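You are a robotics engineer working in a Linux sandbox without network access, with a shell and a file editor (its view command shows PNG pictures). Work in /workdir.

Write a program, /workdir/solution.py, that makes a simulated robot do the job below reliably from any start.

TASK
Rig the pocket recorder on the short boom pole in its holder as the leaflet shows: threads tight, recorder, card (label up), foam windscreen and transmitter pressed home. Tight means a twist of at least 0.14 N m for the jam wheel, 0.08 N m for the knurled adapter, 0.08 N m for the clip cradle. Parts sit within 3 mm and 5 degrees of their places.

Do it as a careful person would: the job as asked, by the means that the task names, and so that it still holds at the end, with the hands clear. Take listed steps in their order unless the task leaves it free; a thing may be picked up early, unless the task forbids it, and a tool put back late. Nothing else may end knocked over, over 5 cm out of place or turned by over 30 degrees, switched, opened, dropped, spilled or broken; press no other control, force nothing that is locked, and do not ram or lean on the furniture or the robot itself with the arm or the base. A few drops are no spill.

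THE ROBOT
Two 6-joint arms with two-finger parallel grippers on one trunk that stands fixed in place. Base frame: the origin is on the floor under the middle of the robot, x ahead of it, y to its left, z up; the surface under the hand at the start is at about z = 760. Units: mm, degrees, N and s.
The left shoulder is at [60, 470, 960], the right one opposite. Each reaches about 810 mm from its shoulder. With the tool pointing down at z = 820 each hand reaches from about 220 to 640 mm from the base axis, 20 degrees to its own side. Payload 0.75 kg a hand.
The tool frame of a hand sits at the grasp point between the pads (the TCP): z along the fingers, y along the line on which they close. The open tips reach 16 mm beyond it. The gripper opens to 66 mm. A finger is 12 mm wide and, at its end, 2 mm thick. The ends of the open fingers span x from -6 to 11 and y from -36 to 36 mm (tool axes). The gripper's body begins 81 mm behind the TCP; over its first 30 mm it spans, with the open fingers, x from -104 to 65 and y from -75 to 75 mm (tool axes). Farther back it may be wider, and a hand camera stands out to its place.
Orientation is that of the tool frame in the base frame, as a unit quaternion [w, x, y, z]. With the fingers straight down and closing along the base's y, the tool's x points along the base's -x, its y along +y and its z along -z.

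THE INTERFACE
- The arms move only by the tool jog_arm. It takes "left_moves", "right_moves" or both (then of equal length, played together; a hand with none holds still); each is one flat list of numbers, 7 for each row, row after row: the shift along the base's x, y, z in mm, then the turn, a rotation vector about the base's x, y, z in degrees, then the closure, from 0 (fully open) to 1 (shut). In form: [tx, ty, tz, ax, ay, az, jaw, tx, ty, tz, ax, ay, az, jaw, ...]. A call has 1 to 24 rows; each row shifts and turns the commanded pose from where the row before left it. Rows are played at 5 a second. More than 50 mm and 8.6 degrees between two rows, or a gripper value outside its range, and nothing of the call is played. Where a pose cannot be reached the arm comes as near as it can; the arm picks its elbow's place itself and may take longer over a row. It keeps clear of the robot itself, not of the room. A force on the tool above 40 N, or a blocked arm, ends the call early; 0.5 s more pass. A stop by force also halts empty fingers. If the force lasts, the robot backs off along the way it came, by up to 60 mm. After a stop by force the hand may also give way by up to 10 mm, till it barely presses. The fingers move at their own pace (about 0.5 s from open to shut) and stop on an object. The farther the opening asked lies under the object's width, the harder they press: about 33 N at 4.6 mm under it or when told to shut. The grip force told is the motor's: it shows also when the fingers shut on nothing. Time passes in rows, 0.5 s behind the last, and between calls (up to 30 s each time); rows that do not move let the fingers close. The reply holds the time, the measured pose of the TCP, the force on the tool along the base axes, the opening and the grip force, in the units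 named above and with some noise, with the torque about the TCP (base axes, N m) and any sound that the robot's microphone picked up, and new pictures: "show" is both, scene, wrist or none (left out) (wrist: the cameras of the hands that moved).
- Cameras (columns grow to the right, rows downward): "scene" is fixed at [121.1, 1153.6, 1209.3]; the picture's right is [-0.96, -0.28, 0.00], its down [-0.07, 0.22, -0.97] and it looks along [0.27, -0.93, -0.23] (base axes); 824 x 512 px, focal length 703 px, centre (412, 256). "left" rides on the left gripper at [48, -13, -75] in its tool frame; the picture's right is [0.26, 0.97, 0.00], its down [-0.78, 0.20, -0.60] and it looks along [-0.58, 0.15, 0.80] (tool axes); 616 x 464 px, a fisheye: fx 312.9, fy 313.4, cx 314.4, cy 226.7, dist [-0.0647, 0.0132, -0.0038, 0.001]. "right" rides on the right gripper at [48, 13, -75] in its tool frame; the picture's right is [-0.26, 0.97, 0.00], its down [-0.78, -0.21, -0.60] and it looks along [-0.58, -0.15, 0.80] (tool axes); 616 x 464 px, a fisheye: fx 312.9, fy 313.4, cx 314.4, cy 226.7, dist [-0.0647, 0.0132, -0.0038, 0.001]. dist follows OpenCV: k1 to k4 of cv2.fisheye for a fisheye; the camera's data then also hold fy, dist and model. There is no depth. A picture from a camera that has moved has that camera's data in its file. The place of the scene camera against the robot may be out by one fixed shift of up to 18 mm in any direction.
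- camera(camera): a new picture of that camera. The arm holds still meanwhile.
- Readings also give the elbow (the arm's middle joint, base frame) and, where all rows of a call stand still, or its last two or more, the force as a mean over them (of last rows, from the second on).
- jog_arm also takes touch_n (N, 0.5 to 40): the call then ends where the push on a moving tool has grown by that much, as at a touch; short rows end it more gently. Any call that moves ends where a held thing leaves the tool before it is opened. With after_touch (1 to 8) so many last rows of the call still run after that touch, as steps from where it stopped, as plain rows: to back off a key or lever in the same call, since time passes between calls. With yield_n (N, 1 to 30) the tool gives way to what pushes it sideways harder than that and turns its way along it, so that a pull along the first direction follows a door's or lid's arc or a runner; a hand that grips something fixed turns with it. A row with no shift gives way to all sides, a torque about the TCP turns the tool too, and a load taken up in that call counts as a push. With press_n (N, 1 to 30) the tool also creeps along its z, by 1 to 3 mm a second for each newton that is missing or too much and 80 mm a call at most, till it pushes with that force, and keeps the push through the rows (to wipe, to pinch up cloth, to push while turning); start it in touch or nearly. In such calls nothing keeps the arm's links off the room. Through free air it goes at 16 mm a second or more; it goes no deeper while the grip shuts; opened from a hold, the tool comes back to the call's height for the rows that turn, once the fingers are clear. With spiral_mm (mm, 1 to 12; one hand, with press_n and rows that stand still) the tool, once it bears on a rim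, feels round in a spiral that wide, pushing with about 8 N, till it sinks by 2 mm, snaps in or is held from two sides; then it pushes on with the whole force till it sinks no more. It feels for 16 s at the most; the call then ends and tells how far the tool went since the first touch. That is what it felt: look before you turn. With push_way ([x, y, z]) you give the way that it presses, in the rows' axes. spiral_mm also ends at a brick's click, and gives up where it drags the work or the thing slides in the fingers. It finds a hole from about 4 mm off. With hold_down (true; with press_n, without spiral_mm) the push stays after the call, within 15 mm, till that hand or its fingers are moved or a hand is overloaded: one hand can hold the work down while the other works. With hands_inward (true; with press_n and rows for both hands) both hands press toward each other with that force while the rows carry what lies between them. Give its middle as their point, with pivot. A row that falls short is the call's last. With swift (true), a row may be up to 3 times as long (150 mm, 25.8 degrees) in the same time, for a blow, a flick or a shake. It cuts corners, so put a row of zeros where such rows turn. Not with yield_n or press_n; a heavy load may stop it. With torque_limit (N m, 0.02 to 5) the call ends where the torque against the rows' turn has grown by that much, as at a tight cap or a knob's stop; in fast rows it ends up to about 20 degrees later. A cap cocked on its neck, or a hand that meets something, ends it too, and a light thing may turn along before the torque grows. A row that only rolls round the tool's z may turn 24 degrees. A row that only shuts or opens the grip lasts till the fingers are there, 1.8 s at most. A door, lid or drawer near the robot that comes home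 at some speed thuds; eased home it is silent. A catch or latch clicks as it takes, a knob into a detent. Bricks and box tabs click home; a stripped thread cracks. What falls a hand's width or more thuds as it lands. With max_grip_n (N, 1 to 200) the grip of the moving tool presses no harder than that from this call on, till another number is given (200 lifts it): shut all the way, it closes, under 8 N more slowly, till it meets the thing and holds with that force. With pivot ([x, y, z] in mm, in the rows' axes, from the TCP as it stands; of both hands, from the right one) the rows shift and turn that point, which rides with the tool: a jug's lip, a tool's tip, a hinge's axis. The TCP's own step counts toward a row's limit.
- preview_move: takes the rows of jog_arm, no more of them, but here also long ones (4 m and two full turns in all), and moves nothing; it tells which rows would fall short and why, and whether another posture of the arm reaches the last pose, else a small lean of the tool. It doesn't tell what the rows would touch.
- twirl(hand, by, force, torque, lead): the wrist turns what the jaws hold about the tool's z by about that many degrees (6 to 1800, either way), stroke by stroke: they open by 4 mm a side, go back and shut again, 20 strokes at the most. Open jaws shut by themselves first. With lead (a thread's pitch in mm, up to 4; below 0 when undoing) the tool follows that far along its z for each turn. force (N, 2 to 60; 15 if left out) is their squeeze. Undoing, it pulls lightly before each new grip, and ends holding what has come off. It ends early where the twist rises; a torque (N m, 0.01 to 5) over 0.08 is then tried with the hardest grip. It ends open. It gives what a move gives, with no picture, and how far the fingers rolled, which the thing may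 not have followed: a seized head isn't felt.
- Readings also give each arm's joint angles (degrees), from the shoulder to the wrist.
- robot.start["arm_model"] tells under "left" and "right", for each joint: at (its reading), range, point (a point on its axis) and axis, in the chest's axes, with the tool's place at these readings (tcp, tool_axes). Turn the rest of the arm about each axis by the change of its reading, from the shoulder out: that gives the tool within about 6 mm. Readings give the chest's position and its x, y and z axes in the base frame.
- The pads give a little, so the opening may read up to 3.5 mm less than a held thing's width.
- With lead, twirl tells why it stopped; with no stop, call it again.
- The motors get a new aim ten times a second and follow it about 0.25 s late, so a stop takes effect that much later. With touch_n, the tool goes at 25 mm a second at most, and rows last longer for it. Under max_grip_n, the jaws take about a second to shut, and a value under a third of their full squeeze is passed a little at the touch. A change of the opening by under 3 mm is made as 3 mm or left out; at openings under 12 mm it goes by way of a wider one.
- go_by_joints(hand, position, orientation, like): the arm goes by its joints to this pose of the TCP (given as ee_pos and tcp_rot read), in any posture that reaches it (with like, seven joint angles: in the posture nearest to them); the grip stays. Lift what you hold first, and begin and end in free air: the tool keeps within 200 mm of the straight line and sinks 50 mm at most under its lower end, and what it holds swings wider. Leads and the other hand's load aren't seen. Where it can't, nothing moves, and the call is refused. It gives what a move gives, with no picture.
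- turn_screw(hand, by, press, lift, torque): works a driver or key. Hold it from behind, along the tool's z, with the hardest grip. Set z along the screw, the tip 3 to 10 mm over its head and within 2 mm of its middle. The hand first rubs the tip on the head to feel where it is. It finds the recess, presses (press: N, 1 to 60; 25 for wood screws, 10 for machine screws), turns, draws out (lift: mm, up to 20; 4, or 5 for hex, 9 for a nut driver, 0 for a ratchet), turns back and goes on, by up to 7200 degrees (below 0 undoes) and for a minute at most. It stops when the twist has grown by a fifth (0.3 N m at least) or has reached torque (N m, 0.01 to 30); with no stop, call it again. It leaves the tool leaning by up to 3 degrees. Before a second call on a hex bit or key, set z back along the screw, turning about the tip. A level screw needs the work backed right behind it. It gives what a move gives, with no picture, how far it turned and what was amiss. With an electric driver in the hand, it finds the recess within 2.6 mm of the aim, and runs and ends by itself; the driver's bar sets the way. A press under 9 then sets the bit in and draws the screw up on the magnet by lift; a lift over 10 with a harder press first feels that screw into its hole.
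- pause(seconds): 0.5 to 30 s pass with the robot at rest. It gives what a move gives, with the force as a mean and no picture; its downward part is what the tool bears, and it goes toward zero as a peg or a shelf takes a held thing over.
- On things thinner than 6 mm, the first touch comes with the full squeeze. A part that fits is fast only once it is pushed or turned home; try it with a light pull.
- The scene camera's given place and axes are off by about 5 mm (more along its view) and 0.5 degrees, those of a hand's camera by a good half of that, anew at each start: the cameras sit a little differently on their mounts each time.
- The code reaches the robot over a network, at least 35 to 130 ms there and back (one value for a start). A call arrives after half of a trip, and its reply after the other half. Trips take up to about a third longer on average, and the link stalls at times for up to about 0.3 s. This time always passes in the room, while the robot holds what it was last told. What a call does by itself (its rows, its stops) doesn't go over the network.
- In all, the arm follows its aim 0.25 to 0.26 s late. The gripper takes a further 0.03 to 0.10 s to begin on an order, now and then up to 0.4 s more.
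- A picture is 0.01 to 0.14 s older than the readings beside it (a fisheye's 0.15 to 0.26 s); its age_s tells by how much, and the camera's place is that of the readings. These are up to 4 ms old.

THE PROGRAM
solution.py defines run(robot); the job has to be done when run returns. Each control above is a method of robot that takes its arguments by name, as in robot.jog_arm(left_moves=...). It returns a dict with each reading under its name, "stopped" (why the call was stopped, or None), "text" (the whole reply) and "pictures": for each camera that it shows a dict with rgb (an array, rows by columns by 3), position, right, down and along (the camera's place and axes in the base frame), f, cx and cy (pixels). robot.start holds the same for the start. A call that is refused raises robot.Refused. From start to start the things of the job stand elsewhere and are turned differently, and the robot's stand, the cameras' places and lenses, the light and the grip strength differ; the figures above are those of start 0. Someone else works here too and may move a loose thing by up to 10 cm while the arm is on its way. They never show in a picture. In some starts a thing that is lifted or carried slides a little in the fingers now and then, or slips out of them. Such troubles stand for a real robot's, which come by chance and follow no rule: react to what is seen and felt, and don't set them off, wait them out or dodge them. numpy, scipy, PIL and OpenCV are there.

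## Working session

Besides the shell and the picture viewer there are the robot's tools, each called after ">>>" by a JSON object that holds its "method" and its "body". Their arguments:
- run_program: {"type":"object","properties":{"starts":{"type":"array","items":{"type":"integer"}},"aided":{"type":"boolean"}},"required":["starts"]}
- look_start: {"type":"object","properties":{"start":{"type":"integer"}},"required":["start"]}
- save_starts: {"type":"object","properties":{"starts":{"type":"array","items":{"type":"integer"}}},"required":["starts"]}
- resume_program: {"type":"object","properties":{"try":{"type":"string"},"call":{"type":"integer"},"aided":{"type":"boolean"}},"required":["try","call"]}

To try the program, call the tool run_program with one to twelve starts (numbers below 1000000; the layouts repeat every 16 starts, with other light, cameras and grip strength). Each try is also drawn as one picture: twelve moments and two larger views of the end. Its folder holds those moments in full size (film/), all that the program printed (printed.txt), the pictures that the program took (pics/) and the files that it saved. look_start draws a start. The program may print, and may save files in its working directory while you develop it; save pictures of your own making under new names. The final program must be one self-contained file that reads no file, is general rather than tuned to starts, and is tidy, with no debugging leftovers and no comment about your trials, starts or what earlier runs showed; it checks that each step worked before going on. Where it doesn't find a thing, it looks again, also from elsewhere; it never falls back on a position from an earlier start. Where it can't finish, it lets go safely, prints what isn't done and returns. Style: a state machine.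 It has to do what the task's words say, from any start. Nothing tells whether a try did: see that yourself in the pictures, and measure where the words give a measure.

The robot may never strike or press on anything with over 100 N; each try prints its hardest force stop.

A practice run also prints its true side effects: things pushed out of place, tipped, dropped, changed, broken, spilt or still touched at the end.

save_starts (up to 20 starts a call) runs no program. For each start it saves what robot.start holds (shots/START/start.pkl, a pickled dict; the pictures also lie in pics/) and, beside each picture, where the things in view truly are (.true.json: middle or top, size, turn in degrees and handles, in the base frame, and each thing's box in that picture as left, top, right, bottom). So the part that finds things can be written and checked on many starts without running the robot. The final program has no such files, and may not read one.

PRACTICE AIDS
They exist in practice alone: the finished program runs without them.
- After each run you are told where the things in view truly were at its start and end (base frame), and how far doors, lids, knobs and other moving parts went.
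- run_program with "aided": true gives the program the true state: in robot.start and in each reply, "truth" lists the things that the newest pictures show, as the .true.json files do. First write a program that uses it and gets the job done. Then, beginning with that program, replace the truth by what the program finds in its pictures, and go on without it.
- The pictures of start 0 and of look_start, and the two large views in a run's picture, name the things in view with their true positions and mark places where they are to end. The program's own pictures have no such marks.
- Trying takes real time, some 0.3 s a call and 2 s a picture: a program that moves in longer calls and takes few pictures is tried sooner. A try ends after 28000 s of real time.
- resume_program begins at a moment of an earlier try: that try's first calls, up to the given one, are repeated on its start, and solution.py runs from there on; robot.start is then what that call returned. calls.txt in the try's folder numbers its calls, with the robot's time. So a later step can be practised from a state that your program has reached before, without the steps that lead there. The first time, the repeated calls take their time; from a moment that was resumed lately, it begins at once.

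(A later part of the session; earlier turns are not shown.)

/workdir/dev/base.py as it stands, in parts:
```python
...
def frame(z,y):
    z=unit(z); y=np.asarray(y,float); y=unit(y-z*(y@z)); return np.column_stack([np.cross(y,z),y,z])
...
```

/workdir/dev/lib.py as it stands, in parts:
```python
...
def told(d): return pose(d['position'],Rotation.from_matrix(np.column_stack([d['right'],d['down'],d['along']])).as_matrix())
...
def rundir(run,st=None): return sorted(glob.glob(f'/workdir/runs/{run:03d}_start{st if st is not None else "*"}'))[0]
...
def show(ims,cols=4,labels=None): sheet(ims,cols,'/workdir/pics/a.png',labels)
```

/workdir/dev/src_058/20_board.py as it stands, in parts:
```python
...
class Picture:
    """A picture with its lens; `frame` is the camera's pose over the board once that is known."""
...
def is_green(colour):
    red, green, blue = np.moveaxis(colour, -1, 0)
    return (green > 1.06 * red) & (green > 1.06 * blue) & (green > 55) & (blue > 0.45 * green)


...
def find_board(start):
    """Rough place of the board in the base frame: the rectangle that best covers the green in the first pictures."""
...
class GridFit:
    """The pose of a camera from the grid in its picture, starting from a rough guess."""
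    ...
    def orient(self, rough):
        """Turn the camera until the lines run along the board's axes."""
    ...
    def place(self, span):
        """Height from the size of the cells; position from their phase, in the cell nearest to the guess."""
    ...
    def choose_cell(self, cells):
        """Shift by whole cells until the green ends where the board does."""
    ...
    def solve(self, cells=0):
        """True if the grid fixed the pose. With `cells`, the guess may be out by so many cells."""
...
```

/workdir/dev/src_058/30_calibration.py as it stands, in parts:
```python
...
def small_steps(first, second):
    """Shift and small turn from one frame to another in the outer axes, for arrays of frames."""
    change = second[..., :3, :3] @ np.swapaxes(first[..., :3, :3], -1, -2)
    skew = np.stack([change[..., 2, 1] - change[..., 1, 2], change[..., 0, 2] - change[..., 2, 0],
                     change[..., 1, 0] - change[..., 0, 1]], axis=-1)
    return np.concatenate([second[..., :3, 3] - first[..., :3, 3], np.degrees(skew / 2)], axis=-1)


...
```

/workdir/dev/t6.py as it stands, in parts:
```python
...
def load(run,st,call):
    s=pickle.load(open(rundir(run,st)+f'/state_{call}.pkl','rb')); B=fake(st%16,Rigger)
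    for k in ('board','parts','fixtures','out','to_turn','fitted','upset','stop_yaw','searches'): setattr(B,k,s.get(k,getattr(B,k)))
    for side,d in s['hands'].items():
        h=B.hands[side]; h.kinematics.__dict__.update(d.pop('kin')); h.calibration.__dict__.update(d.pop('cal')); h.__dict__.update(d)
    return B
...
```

View /workdir/runs/059_start207/film.png

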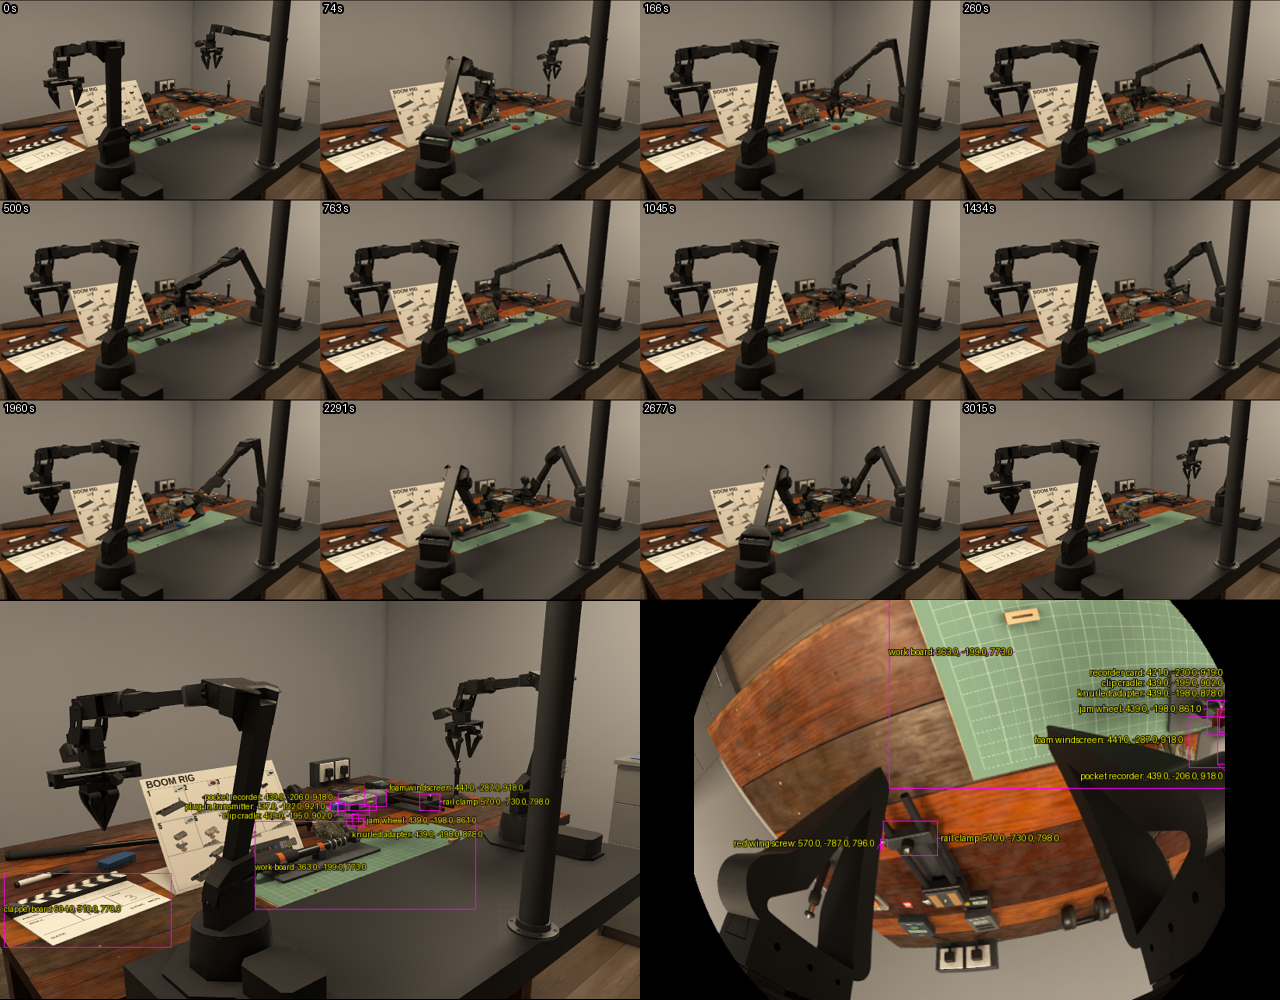

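```bash
cd /workdir/src; cat 20_board.py; cat 55_hand.py
```

```text
# ----------------------------------------------------------------------------------------------------------------------
# Pictures, and the board as a measuring target
# ----------------------------------------------------------------------------------------------------------------------
BOARD_LEVEL = 771.0
BOARD_GREEN = np.array([140.0, 180.0, 148.0])
BOARD_HALF = np.array([145.0, 400.0])
GRID_PITCH = np.array([19.814, 20.0])
GRID_LINES = [GRID_PITCH[0] * np.arange(-6.5, 7.0),
              GRID_PITCH[1] * np.arange(-19.0, 20.0) + np.resize([0.16, -0.31, 0.0, 0.31, -0.16], 39)]


class Picture:
    """A picture with its lens; `frame` is the camera's pose over the board once that is known."""

    def __init__(self, data):
        self.rgb = np.asarray(data["rgb"])
        self.soft = cv2.GaussianBlur(self.rgb.astype(np.float32), (0, 0), 0.8) + 2.0
        self.focal = np.array([data["f"], data.get("fy", data["f"])], float)
        self.centre = np.array([data["cx"], data["cy"]], float)
        self.dist = np.array(data["dist"], float) if "dist" in data else None
        self.frame = np.eye(4)
        self.located = False
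        self.hidden = np.zeros(self.rgb.shape[:2], np.uint8)

    def bulge(self, angle):
        square = angle * angle
        return 1 + square * (self.dist[0] + square * (self.dist[1] + square * (self.dist[2] + square * self.dist[3])))

    def pixels_of_local(self, points):
        if self.dist is None:
            return points[..., :2] / np.maximum(points[..., 2:], 1.0) * self.focal + self.centre
        radius = norm(points[..., :2]) + 1e-9
        angle = np.minimum(np.arctan2(radius, points[..., 2]), 1.6)
        return points[..., :2] * (angle * self.bulge(angle) / radius)[..., None] * self.focal + self.centre

    def pixels(self, points):
        return self.pixels_of_local((np.asarray(points, float) - self.frame[:3, 3]) @ self.frame[:3, :3])

    def local_rays(self, pixels):
        offset = (np.asarray(pixels, float) - self.centre) / self.focal
        if self.dist is None:
            return unit(np.concatenate([offset, np.ones_like(offset[..., :1])], axis=-1))
        radius = norm(offset) + 1e-9
        angle = radius
        for _ in range(6):
            angle = radius / self.bulge(angle)
        return np.concatenate([offset * (np.sin(angle) / radius)[..., None], np.cos(angle)[..., None]], axis=-1)

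    def rays(self, pixels):
        return self.local_rays(pixels) @ self.frame[:3, :3].T

    def sample(self, image, pixels, how=cv2.INTER_LINEAR):
        pixels = np.asarray(pixels, np.float32)
        rows = pixels.reshape(pixels.shape[0], -1, 2)
        out = cv2.remap(image, rows[..., 0], rows[..., 1], how, borderMode=cv2.BORDER_REPLICATE)
        return out.reshape(pixels.shape[:-1] + image.shape[2:])

    def shows(self, pixels):
        """Which pixels lie well inside the picture and are not covered by the fingers."""
        height, width = self.hidden.shape
        inside = (pixels.min(axis=-1) > 2) & (pixels[..., 0] < width - 3) & (pixels[..., 1] < height - 3)
        inside &= norm(pixels - self.centre) < 1.0 * self.focal[0]
        return inside & (self.sample(self.hidden, pixels, cv2.INTER_NEAREST) == 0)


def is_green(colour):
    red, green, blue = np.moveaxis(colour, -1, 0)
    return (green > 1.06 * red) & (green > 1.06 * blue) & (green > 55) & (blue > 0.45 * green)


def is_wood(colour):
    red, green, blue = np.moveaxis(colour, -1, 0)
    return (red > 1.15 * green) & (green > 1.15 * blue) & (red > 45)


def find_board(start):
    """Rough place of the board in the base frame: the rectangle that best covers the green in the first pictures."""
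    cell, low = 10.0, np.array([0.0, -1000.0])
    votes = np.zeros((100, 200), np.float32)
    for data in start["pictures"].values():
        picture = Picture(data)
        picture.frame = pose(np.array(data["position"]) - BOARD_LEVEL * EZ,
                             np.column_stack([data["right"], data["down"], data["along"]]))
        spots = np.stack(np.meshgrid(*(np.arange(n) + 0.5 for n in votes.shape), indexing="ij"), axis=-1) * cell + low
        local = apply(inverse(picture.frame), np.c_[spots.reshape(-1, 2), np.zeros(votes.size)])
        pixels = picture.pixels_of_local(local)
        colour = picture.sample(picture.soft, pixels)
        good = picture.shows(pixels) & (local[:, 2] > 0) & (picture.frame[2, 3] > 0.3 * norm(local))
        votes += (good * (1.0 * is_green(colour) - 1.0 * is_wood(colour))).reshape(votes.shape)
    size = (2 * BOARD_HALF / cell).astype(int) | 1
    score = cv2.boxFilter(votes, -1, (int(size[1]), int(size[0])), normalize=False, borderType=cv2.BORDER_CONSTANT)
    best = np.argwhere(score >= score.max() - 2.0).mean(axis=0)
    return np.r_[(best + 0.5) * cell + low, BOARD_LEVEL]


def grid_points(picture):
    """Sub-pixel points on the bright lines of the green board, with the lines' directions."""
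    board = cv2.morphologyEx(is_green(picture.soft).astype(np.uint8), cv2.MORPH_CLOSE, np.ones((7, 7), np.uint8))
    board = cv2.erode(board & (picture.hidden == 0), np.ones((9, 9), np.uint8))
    light = np.log(cv2.GaussianBlur(picture.soft.mean(axis=2), (0, 0), 1.0) + 6.0)
    dy, dx = np.gradient(light)
    dxy, dxx = np.gradient(dx)
    dyy = np.gradient(dy, axis=0)
    spread = np.hypot((dxx - dyy) / 2, dxy)
    across, along = (dxx + dyy) / 2 - spread, (dxx + dyy) / 2 + spread
    rows, columns = np.nonzero((board > 0) & (across < -0.005) & (np.abs(along) < -0.35 * across))
    at = (rows, columns)
    angle = 0.5 * np.arctan2(2 * dxy[at], dxx[at] - dyy[at])
    normal = np.stack([-np.sin(angle), np.cos(angle)], axis=1)
    offset = -normal * ((dx[at] * normal[:, 0] + dy[at] * normal[:, 1]) / across[at])[:, None]
    keep = np.abs(offset).max(axis=1) <= 0.55
    points, ways = (np.stack([columns, rows], axis=1) + offset)[keep], np.exp(1j * angle[keep])
    if len(points) < 50:
        return points[:0], points[:0]
    near = cKDTree(points).query(points, 24)[1]
    offsets = (points[near] - points[:, None]) @ np.array([1.0, 1j])
    same = ((np.abs((offsets / ways[:, None]).imag) < 1.0 + 0.15 * np.abs(offsets)) & (np.abs(offsets) < 12.0)
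            & (np.abs((ways[near] / ways[:, None]).real) > 0.9))
    offsets -= (same * offsets).sum(axis=1, keepdims=True) / same.sum(axis=1, keepdims=True)
    angle, keep = 0.5 * np.angle((same * offsets ** 2).sum(axis=1)), same.sum(axis=1) >= 5
    return points[keep], np.stack([np.cos(angle), np.sin(angle)], axis=1)[keep]


class GridFit:
    """The pose of a camera from the grid in its picture, starting from a rough guess."""

    def __init__(self, picture, guess):
        self.picture, self.guess = picture, guess
        self.points, directions = grid_points(picture)
        self.rays = picture.local_rays(self.points)
        self.planes = unit(np.cross(self.rays, picture.local_rays(self.points + 0.5 * directions)))
        self.frame = guess.copy()
        self.axis = np.zeros(len(self.points), int)
        self.usable = np.zeros(len(self.points), bool)
        self.information = np.zeros((6, 6))
        self.support = 0

    def orient(self, rough):
        """Turn the camera until the lines run along the board's axes."""
        rotation = self.frame[:3, :3]
        for scale in (0.15, 0.1, 0.07, 0.05, 0.04, 0.03, 0.03) if rough else (0.05,):
            planes = self.planes @ rotation.T
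            along = (np.abs(planes[:, 1]) < np.abs(planes[:, 0])).astype(int)
            error = planes[np.arange(len(planes)), along]
            self.axis, self.usable = 1 - along, np.abs(error) < 0.15
            if rough:
                slope = np.cross(planes, np.eye(3)[along])
                weighted = slope / (1 + (error[:, None] / scale) ** 2) ** 2
                step = np.linalg.solve(weighted.T @ slope + 0.5 * np.eye(3), -weighted.T @ error)
                rotation = cv2.Rodrigues(step)[0] @ rotation
        self.frame = pose(self.frame[:3, 3], rotation)

    def place(self, span):
        """Height from the size of the cells; position from their phase, in the cell nearest to the guess."""
        rays = self.rays @ self.frame[:3, :3].T
        steep = self.usable & (rays[:, 2] < -0.4)
        heights = self.frame[2, 3] + np.arange(-span, span, 0.25)
        waves = [np.exp(2j * np.pi * np.outer(heights, (rays[:, a] / -rays[:, 2])[steep & (self.axis == a)][::3])
                        / GRID_PITCH[a]).sum(axis=1) for a in (0, 1)]
        best = np.argmax(np.abs(waves[0]) + np.abs(waves[1]))
        self.frame[2, 3] = heights[best]
        for a in (0, 1):
            position = GRID_LINES[a][7] - np.angle(waves[a][best]) / (2 * np.pi) * GRID_PITCH[a]
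            self.frame[a, 3] = position + GRID_PITCH[a] * round((self.frame[a, 3] - position) / GRID_PITCH[a])

    def choose_cell(self, cells):
        """Shift by whole cells until the green ends where the board does."""
        rows, columns = np.mgrid[4:self.picture.rgb.shape[0]:4, 4:self.picture.rgb.shape[1]:4]
        pixels = np.stack([columns.ravel(), rows.ravel()], axis=1).astype(float)
        rays = self.picture.local_rays(pixels) @ self.frame[:3, :3].T
        keep = self.picture.shows(pixels) & (rays[:, 2] < -0.35)
        colour = self.picture.soft[rows.ravel(), columns.ravel()][keep]
        spots = (self.frame[:3, 3] - rays * (self.frame[2, 3] / rays[:, 2:]))[keep, :2]
        green, wood = spots[is_green(colour)], spots[is_wood(colour)]
        scores = []
        shifts = [np.array([i, j]) * GRID_PITCH for i in range(-cells, cells + 1) for j in range(-cells, cells + 1)]
        for shift in shifts:
            beyond = (np.abs(green + shift) > BOARD_HALF + 3).any(axis=1).sum()
            within = (np.abs(wood + shift) < BOARD_HALF - 3).all(axis=1).sum()
            scores.append(beyond + within)
        order = np.argsort(scores)
        self.frame[:2, 3] += shifts[order[0]]
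        return scores[order[1]] - scores[order[0]]

    def polish(self, scales, trust):
        """Least squares on the distance of each point to its line; `trust` holds the guess's spread in mm and degrees."""
        count = np.arange(len(self.rays))
        prior = np.diag(np.repeat(1.0 / np.array(trust) ** 2, 3))
        for scale in scales:
            position, rotation = self.frame[:3, 3], self.frame[:3, :3]
            rays = self.rays @ rotation.T
            spots = position - rays * (position[2] / np.minimum(rays[:, 2:], -1e-3))
            good = self.usable & (rays[:, 2] < -0.2) & (np.abs(spots[:, :2]) < BOARD_HALF - 11).all(axis=1)
            line = np.zeros(len(rays))
            for a in (0, 1):
                mine = self.axis == a
                line[mine] = GRID_LINES[a][np.abs(spots[mine, a, None] - GRID_LINES[a]).argmin(axis=1)]
            normal = np.eye(3)[self.axis] * position[2]
            normal[:, 2] = line - position[self.axis]
            length = norm(normal)
            normal /= length[:, None]
            slope = np.zeros((len(rays), 6))
            slope[count, self.axis] = -rays[:, 2] / length
            slope[:, 2] = rays[count, self.axis] / length
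            slope[:, 3:] = np.radians(np.cross(rays, normal))
            slope *= self.picture.focal[0]
            error = (normal * rays).sum(axis=1) * self.picture.focal[0]
            weight = 0.3 * good / (1 + (error / scale) ** 2) ** 2
            self.information = (slope * weight[:, None]).T @ slope
            pull = (slope * weight[:, None]).T @ error
            away = np.r_[position - self.guess[:3, 3], turn_of(rotation @ self.guess[:3, :3].T)]
            step = np.linalg.solve(self.information + prior, -pull - prior @ away)
            self.frame = pose(position + step[:3], turn(step[3:]) @ rotation)
            near = good & (np.abs(error) < 0.8)
            counts = [int((near & (self.axis == a)).sum()) for a in (0, 1)]
            shares = [counts[a] / max(1, (good & (self.axis == a)).sum()) for a in (0, 1)]
            self.support = min(counts) if min(shares) > 0.6 else 0
        return self.support

    def solve(self, cells=0):
        """True if the grid fixed the pose. With `cells`, the guess may be out by so many cells."""
        if len(self.points) < 150:
            return False
        if not cells:
            self.orient(False)
            if self.polish((4, 3, 2, 1.2, 0.8, 0.6, 0.6), (3.0, 1.0)) >= 60:
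                return True
            self.frame = self.guess.copy()
        self.orient(True)
        self.place(25.0 if cells else 10.0)
        if cells:
            if self.choose_cell(cells) < 15:
                return False
            self.guess = self.frame.copy()
        return self.polish((3, 2, 1.2, 0.8, 0.6, 0.6), (10.0, 5.0)) >= 150
# ----------------------------------------------------------------------------------------------------------------------
# One arm with its gripper and camera
# ----------------------------------------------------------------------------------------------------------------------
OPEN = 66.0


def sag(q):
    """How far the command must lie from a posture to hold it against gravity."""
    upper, fore, _ = gravity_levers(q)
    none = np.zeros_like(upper)
    return np.stack([none, -0.95 * upper - 0.58 * fore, -0.55 * fore, none, none, none], axis=-1)


def row_between(first, second):
    return np.r_[second[:3, 3] - first[:3, 3], turn_of(second[:3, :3] @ first[:3, :3].T)]


def tolerances(way, across, along, angle):
    """The matrix that scales an error (shift and turn) by what may be missed across a way, along it and in angle."""
    metric = np.eye(6) / angle
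    metric[:3, :3] = np.outer(way, way) / along + (np.eye(3) - np.outer(way, way)) / across
    return metric


class Hand:
    """Friction gives each joint a dead band round its command; every move takes that band up ahead of the joint."""
    PLAY = np.array([0.25, 0.65, 0.52, 0.23, 0.12, 0.28])
    STIFFNESS = np.array([1.2, 3.0, 4.5, 1.8, 1.6, 1.0])
    JUMPINESS, MOST_STRAIN = 0.2, 6.6

    def __init__(self, robot, side, board):
        self.robot, self.side = robot, side
        self.kinematics = Kinematics(robot.start["arm_model"][side], robot.start["chest position"])
        self.calibration = Calibration(self.kinematics, side, board)
        self.sounds = ""
        self.read(robot.start)
        self.aim = self.q + sag(self.q)
        self.jaw = OPEN
        self.squeeze = self.told_squeeze = 200.0
        self.gain = np.ones(3, np.float32)
        self.load, self.width = None, 0.0
        self.seat = self.meant_seat = self.taken_from = np.eye(4)

    def read(self, reply):
        self.angles, self.q = reply[self.side + "_joint angles"], self.kinematics.read(reply, self.side)
        self.gap = reply[self.side + "_finger_gap"]
        self.pinch = reply[self.side + "_finger_force"]
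        self.force = np.array(reply[self.side + "_ft_force"])
        self.moment = np.array(reply[self.side + "_moment"])
        self.stopped, self.text = reply.get("stopped"), reply.get("text", "")
        self.sounds += self.text.partition("heard:")[2].partition("\n")[0]

    @property
    def tool(self):
        return self.calibration.tool(self.q)

    @property
    def part(self):
        return self.tool @ self.seat

    @property
    def twist(self):
        """The torque against a clockwise turn about the vertical, with the friction of the last joint."""
        return (self.moment @ self.tool[:3, 2]) / self.tool[2, 2]

    def joints(self, frames):
        """Readings for tool frames near the present posture, with what the latest picture showed."""
        return self.calibration.joints(inverse(self.calibration.remainder(self.q)) @ frames)

    def send(self, aims, jaw):
        """Play commanded postures, one to a row (more where a row would be too long). True if all were played."""
        steps, last = [], self.aim
        for aim in aims:
            row = row_between(*self.kinematics.forward(np.array([last, aim])))
            count = int(max(norm(row[:3]) / 44.0, norm(row[3:]) / 8.0, np.abs(aim - last).max() / 14.0)) + 1
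            steps += [last + (aim - last) * (k + 1) / count for k in range(count)]
            last = aim
        for first in range(0, len(steps), 24):
            part = steps[first:first + 24]
            frames = self.kinematics.forward(np.array([self.aim] + part))
            rows = [np.r_[row_between(a, b), np.clip(1.0 - jaw / OPEN, 0.0, 1.0)] for a, b in zip(frames, frames[1:])]
            order = {self.side + "_moves": np.ravel(rows).tolist()}
            if self.squeeze != self.told_squeeze:
                order["max_grip_n"] = self.squeeze
            try:
                self.read(self.robot.jog_arm(**order))
            except self.robot.Refused as refusal:
                raise Trouble("a move was refused: %s" % refusal)
            self.aim, self.jaw, self.told_squeeze = part[-1], jaw, self.squeeze
            cut_short = self.stopped or "as far as the arm can" in self.text
            if cut_short:
                self.hold_here()
            if self.load and not self.holds(self.load, self.width):
                raise Lost("the %s slipped out of the fingers" % self.load)
            if cut_short:
                return False
        return True

    def hold_here(self):
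        """A call that was cut short leaves the command unknown: set it so that the arm stays where it is."""
        self.aim = self.q + sag(self.q)
        frame = self.kinematics.forward(self.aim)
        x, y, z, w = Rotation.from_matrix(frame[:3, :3]).as_quat().tolist()
        try:
            self.robot.go_by_joints(hand=self.side, position=frame[:3, 3].tolist(), orientation=[w, x, y, z],
                                    like=self.angles)
        except self.robot.Refused:
            self.aim = self.q + 0.5 * sag(self.q)

    def holds(self, name, width):
        """Whether the opening of the shut fingers is that for a part of this width."""
        return (0.38 * width if name == "foam" else max(0.4, width - 6.0)) < self.gap < width + 3.5

    def strain(self, point, forces):
        """How far the command must run ahead of the joints for a point of the tool to push with these forces."""
        slope = jacobian(lambda q: apply(self.calibration.tool(q), point), self.q)[1]
        return np.degrees(np.asarray(forces, float) @ slope / 1000.0) / self.STIFFNESS

    def strongest(self, point, way):
        """The hardest push along a way at which the arm does not yet count as blocked."""
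        return self.MOST_STRAIN / np.abs(self.strain(point, way)).max()

    def follow(self, path, jaw=None, free=True, rest=0, strain=0.0):
        """Pass through postures, one to a row. In `free` air the outcome corrects what is known of the command."""
        jaw = self.jaw if jaw is None else jaw
        path = np.vstack([self.q, path])
        strain = np.broadcast_to(strain, path[1:].shape)
        ways, anchor, way = [], self.q, np.zeros(6)
        for q in path[1:]:
            moving = np.abs(q - anchor) > 0.1
            way, anchor = np.where(moving, np.sign(q - anchor), way), np.where(moving, q, anchor)
            ways.append(way)
        aims = list(path[1:] + sag(path[1:]) + np.array(ways) * self.PLAY + strain)
        aims = [self.q + sag(self.q) + 0.7 * ways[0] * self.PLAY + strain[0]] + aims + aims[-1:] * rest
        done = self.send(aims, jaw)
        if done and free:
            offset = self.aim - self.q - sag(self.q)
            went = way * (self.q - path[0]) > 0.15
            lash = np.where(went | (np.ptp(path, axis=0) > 2.0), way * self.PLAY, np.clip(offset, -self.PLAY, self.PLAY))
            self.aim = self.aim + 0.7 * (lash - offset)
        return done

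    def line(self, goal, step=10.0, angle=4.0):
        """Postures along the straight way of the tool to a frame."""
        start = self.tool
        change = step_to(start, goal)
        count = int(max(norm(change[:3]) / step, norm(change[3:]) / angle)) + 1
        return self.joints(np.array([nudged(start, change * (k + 1) / count) for k in range(count)]))

    def slide(self, goal, step=10.0, **options):
        path = self.line(goal, step)
        if self.kinematics.slack(path).min() < -8.0:
            raise Trouble("out of reach")
        return self.follow(path, **options)

    def miss(self, goal, point):
        return small_steps(self.tool @ pose(point), goal @ pose(point))

    def steering(self, point, metric, errors):
        """Joint steps that undo errors of a point of the tool. The large joints jerk, so few of them are used."""
        here = self.tool @ pose(point)
        slope = metric @ jacobian(lambda q: small_steps(here, self.calibration.tool(q) @ pose(point)), self.q)[1]
        errors, choices = np.atleast_2d(errors) @ metric, []
        for used in corners((0, 1), (0, 1), (0, 1)):
            part = slope * np.r_[used, 1, 1, 1]
            steps = errors @ part @ np.linalg.inv(part.T @ part + 0.05 * np.eye(6))
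            jerks = (norm(part.T[:3]) ** 2).sum() * self.JUMPINESS ** 2 / 2
            choices.append((np.mean(norm(errors - steps @ part.T) ** 2) + jerks, steps))
        return min(choices, key=lambda choice: choice[0])[1]

    def settle(self, goal, point=np.zeros(3), way=EZ, across=0.8, along=1.5, angle=1.5, tries=6):
        """Bring a point of the tool to its place within the tolerances across and along a way."""
        metric = tolerances(way, across, along, angle)
        for _ in range(tries):
            error = self.miss(goal, point)
            if norm(metric @ error) < 1.2:
                return True
            if not self.follow(self.q + self.steering(point, metric, error), rest=1):
                return False
        return norm(metric @ self.miss(goal, point)) < 2.0

    def plunge(self, goal, point, way, circles=(), force=0.0):
        """Press a point of the tool along a way toward its place, then rub round it in circles of these radii."""
        error = self.miss(goal, point)
        side = unit(np.cross(way, EX if abs(way[0]) < 0.8 else EY))
        rubs = [np.r_[radius * turn(way * angle) @ side, 0, 0, 0] for radius in circles for angle in range(0, 360, 45)]
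        errors = np.array([0.5 * error, error] + [error + rub for rub in rubs] + [error] * bool(rubs))
        return self.follow(self.q + self.steering(point, tolerances(way, 0.4, 1.5, 2.0), errors), free=False, rest=1,
                           strain=self.strain(point, force * way))

    def push(self, goal, point, way, force, lead=1.5):
        """Push a point of the tool along the line that leads to its place, with about that force."""
        ahead = self.miss(goal, point)[:3] @ way
        target = self.joints(shifted(goal, (lead - ahead) * way))
        self.follow([target], free=False, rest=2, strain=self.strain(point, force * way))
        return self.miss(goal, point)[:3] @ way

    def relax(self):
        """Stop pushing on whatever the tool touches."""
        self.follow([self.q], free=False)

    def wait(self, rows=1):
        return self.send([self.aim] * rows, self.jaw)

    def grip(self, jaw, squeeze=200.0):
        """Work the fingers and wait until they stand."""
        self.jaw = jaw
        if jaw < self.gap:
            self.squeeze = squeeze
        for _ in range(4):
            before = self.gap
            self.wait(2)
            pressing = jaw < self.gap and self.pinch > 0.7 * min(squeeze, 22.0)
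            if pressing or abs(self.gap - jaw) < 1.5 or abs(self.gap - before) < 0.4:
                break
        self.squeeze = squeeze

    def look(self, cells=0):
        """A picture with the camera's true pose: from the grid where it shows, else from the joints."""
        self.wait(2)
        picture = Picture(self.robot.camera(camera=self.side)["pictures"][self.side])
        picture.frame = self.tool @ self.calibration.mount
        picture.fingers = picture.hidden = paint(picture, finger_pieces(self.gap), self.tool, 14 if cells else 3)
        if self.load:
            picture.hidden = picture.hidden | paint(picture, SHAPES[self.load], self.tool @ self.seat, 8)
        green = is_green(picture.soft) & (picture.hidden == 0)
        if green.sum() > 8000:
            self.gain = (BOARD_GREEN / np.median(picture.soft[green], axis=0)).astype(np.float32)
        grid = GridFit(picture, picture.frame)
        if grid.solve(cells):
            doubt = 1.0 + 2.0 * (len(self.calibration.sightings) < 6)
            away = small_steps(picture.frame, grid.frame)
            if cells or (norm(away[:3]) < 5.0 * doubt and norm(away[3:]) < 1.5 * doubt):
                self.calibration.add_sighting(self.q, grid.frame, grid.information)
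                picture.frame, picture.located = self.tool @ self.calibration.mount, True
                if grid.support > 400:
                    picture.frame = grid.frame
        picture.soft = picture.soft * self.gain
        picture.hidden = picture.fingers
        picture.tool = picture.frame @ inverse(self.calibration.mount)
        return picture

    def find_fingers(self, picture):
        """Learn from the edges of the open fingers how the camera sits on the tool."""
        masked, picture.hidden = picture.hidden, np.zeros_like(picture.hidden)
        camera = inverse(self.calibration.mount)
        fingers = [Piece(apply(camera, piece.points), "dark") for piece in finger_pieces(self.gap)[:2]]
        fit = Fit([picture], fingers, picture.frame, loose(4.0, 0.5), (24, 16, 10, 6, 4, 3, 2, 2))
        picture.hidden = masked
        if fit.quality > 0.3:
            mount = inverse(fit.frame @ camera) @ picture.frame
            axes = np.kron(np.eye(2), mount[:3, :3])
            self.calibration.add_seat(mount, axes @ np.linalg.inv(fit.spread) @ axes.T)
        return fit
```

```bash
cd /workdir/dev; cat > t8.py <<'E'
from lib import *
def raw(run,st):
    d=rundir(run,st)+'/pics/'
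    out=[]
    for f in sorted(glob.glob(d+'*.png'),key=lambda f:(int(os.path.basename(f).split('_')[0]),f)):
        out.append((os.path.basename(f)[:-4],f))
    return out
def img(f): return cv2.imread(f)[...,::-1].copy()
if __name__=='__main__':
    R=raw(59,207); print([n for n,f in R][:40],len(R))
    sel=[x for x in R if 'scene' not in x[0]][:12]
    show([cv2.resize(img(f),(462,348)) for n,f in sel],4,[n for n,f in sel])
    st={'pictures':{k:dict(json.load(open(rundir(59,207)+'/pics/000_%s.json'%k)),rgb=img(rundir(59,207)+'/pics/000_%s.png'%k)) for k in ('scene','left','right')}}
    print(find_board(st))
E
python t8.py
```

```text
['000_left', '000_right', '000_scene', '005_left', '008_left', '012_left', '015_left', '019_left', '027_left', '031_left', '034_left', '038_left', '041_left', '050_left', '053_left', '057_left', '060_left', '064_left', '072_left', '076_left', '079_left', '083_left', '086_left', '090_left', '094_left', '097_left', '101_left', '105_left', '112_right', '115_right', '119_right', '122_right', '126_right', '129_right', '133_right', '136_right', '140_right', '143_right', '147_right', '154_right'] 306
[ 355. -210.  771.]
```

View /workdir/pics/a.png

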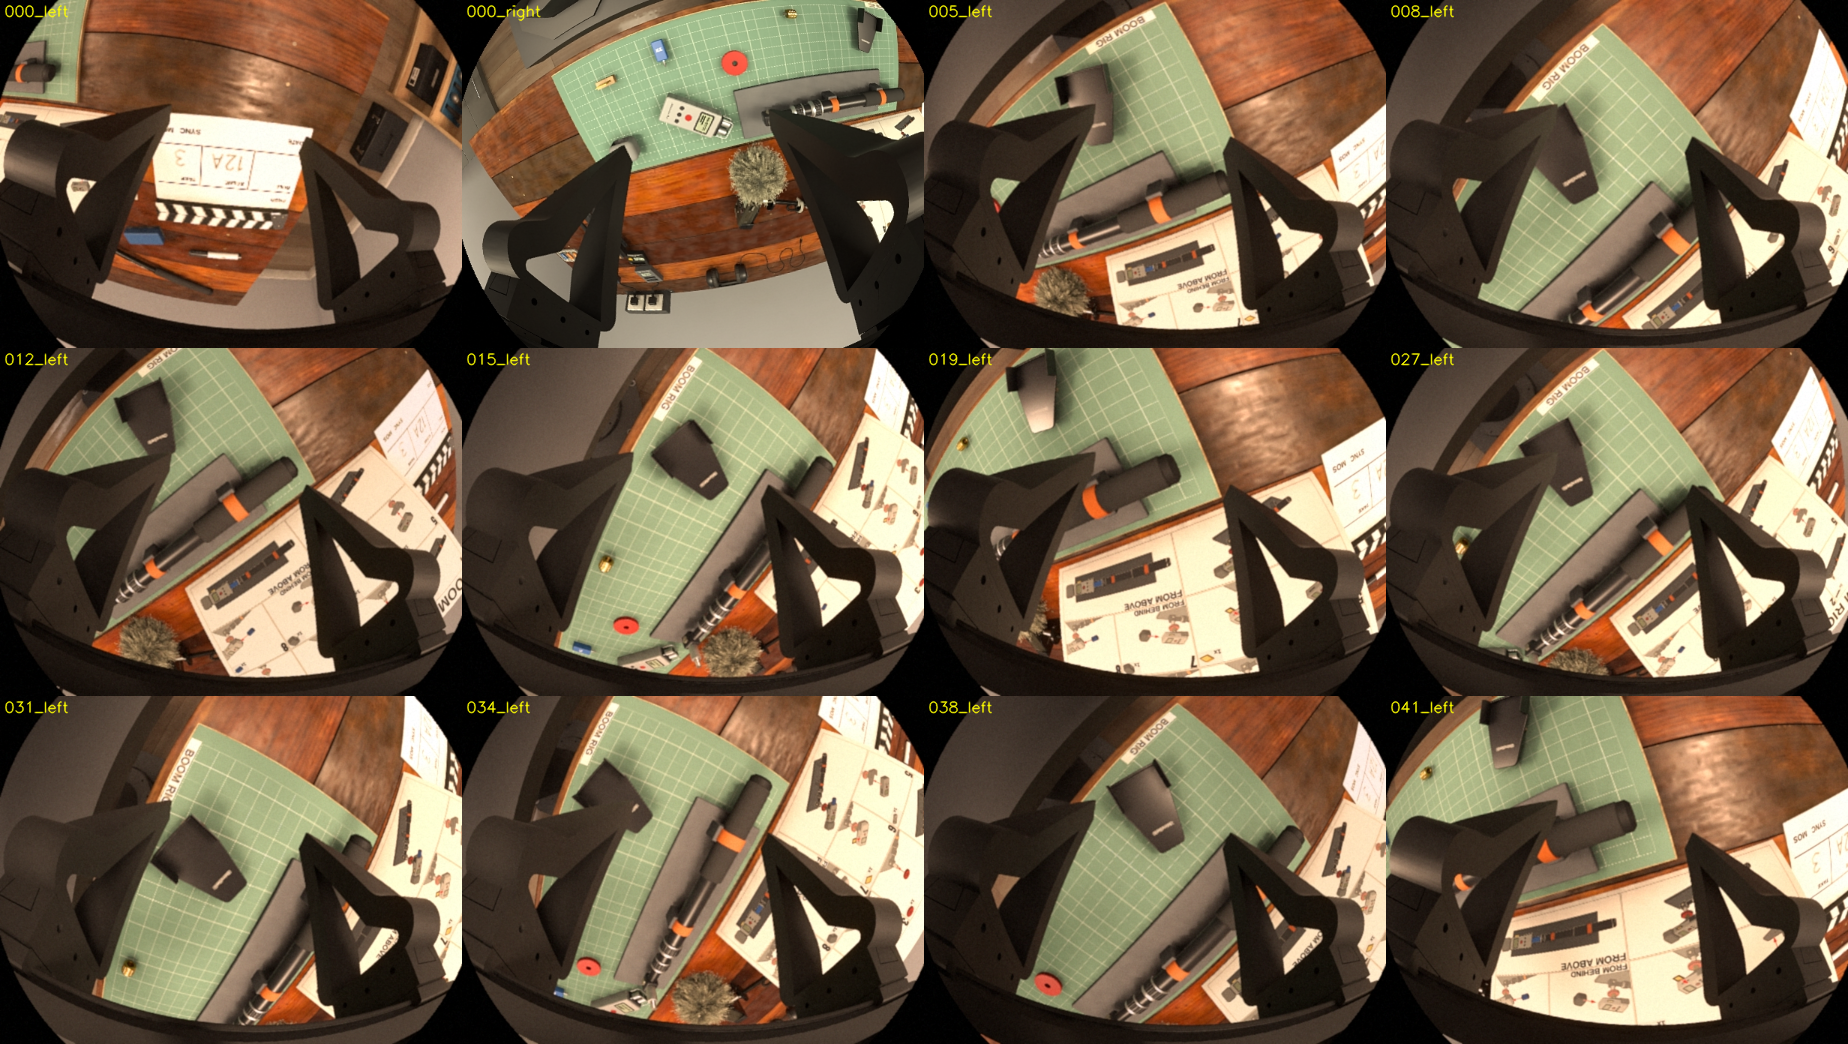

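```bash
cd /workdir/dev; cat > t9.py <<'E'
from t8 import *
def load_pic(f,board):
    d=dict(json.load(open(f[:-4]+'.json')),rgb=img(f)); P=Picture(d)
    P.frame=told(d); P.frame[:3,3]-=board
    return P,d
if __name__=='__main__':
    R=raw(59,207); board=np.array([355,-210,771.])
    ims=[]
    for n,f in R[3:24]:
        P,d=load_pic(f,board)
        g=is_green(P.soft)
        G=GridFit(P,P.frame); ok=G.solve(4)
        G2=GridFit(P,P.frame); G2.orient(True); G2.place(25.); m=G2.choose_cell(4)
        print(n,g.sum(),np.median(P.soft[g],axis=0),len(G.points),ok,G.support,m,small_steps(P.frame,G.frame))
        im=P.rgb.copy(); im[g]=im[g]//2+np.array([0,0,127],np.uint8)
        for p in G.points.round().astype(int): im[p[1],p[0]]=(255,0,255)
        ims.append(im)
    show(ims[:6],3)
E
python t9.py
```

```text
005_left 4938 [151.75 161.31 116.28] 0 False 0 17 [0. 0. 0. 0. 0. 0.]
008_left 6587 [165.98 176.37 127.51] 0 False 0 29 [0. 0. 0. 0. 0. 0.]
012_left 4062 [148.   157.33 114.48] 0 False 0 16 [0. 0. 0. 0. 0. 0.]
015_left 4411 [176.83 187.94 137.65] 0 False 0 17 [0. 0. 0. 0. 0. 0.]
019_left 5644 [152.4  162.06 116.45] 0 False 0 36 [0. 0. 0. 0. 0. 0.]
027_left 3055 [177.58 188.73 138.28] 0 False 0 14 [0. 0. 0. 0. 0. 0.]
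031_left 8031 [156.08 165.92 119.63] 35 False 0 9 [0. 0. 0. 0. 0. 0.]
034_left 3368 [170.82 181.57 132.47] 0 False 0 52 [0. 0. 0. 0. 0. 0.]
038_left 8035 [146.02 155.36 112.19] 0 False 0 6 [0. 0. 0. 0. 0. 0.]
041_left 6358 [151.39 161.07 115.84] 0 False 0 52 [0. 0. 0. 0. 0. 0.]
050_left 6936 [147.85 157.24 113.04] 44 False 0 42 [0. 0. 0. 0. 0. 0.]
053_left 5353 [145.43 154.92 110.96] 0 False 0 28 [0. 0. 0. 0. 0. 0.]
057_left 3145 [181.01 192.39 140.78] 0 False 0 43 [0. 0. 0. 0. 0. 0.]
060_left 4912 [153.65 163.4  117.18] 0 False 0 24 [0. 0. 0. 0. 0. 0.]
064_left 7007 [146.53 155.82 111.78] 60 False 0 33 [0. 0. 0. 0. 0. 0.]
072_left 4107 [181.97 193.14 141.59] 0 False 0 20 [0. 0. 0. 0. 0. 0.]
076_left 9016 [164.86 175.57 126.26] 54 False 0 1 [0. 0. 0. 0. 0. 0.]
079_left 8352 [141.7  151.17 108.16] 180 False 0 11 [75.08 61.67  5.5  -0.66  0.79  0.37]
083_left 6611 [178.44 189.69 138.68] 0 False 0 22 [0. 0. 0. 0. 0. 0.]
086_left 11822 [146.92 156.83 112.24] 501 True 210 22 [85.99 57.89  1.86 -1.16 -0.53  1.02]
090_left 9239 [151.07 160.56 116.13] 0 False 0 12 [0. 0. 0. 0. 0. 0.]
```

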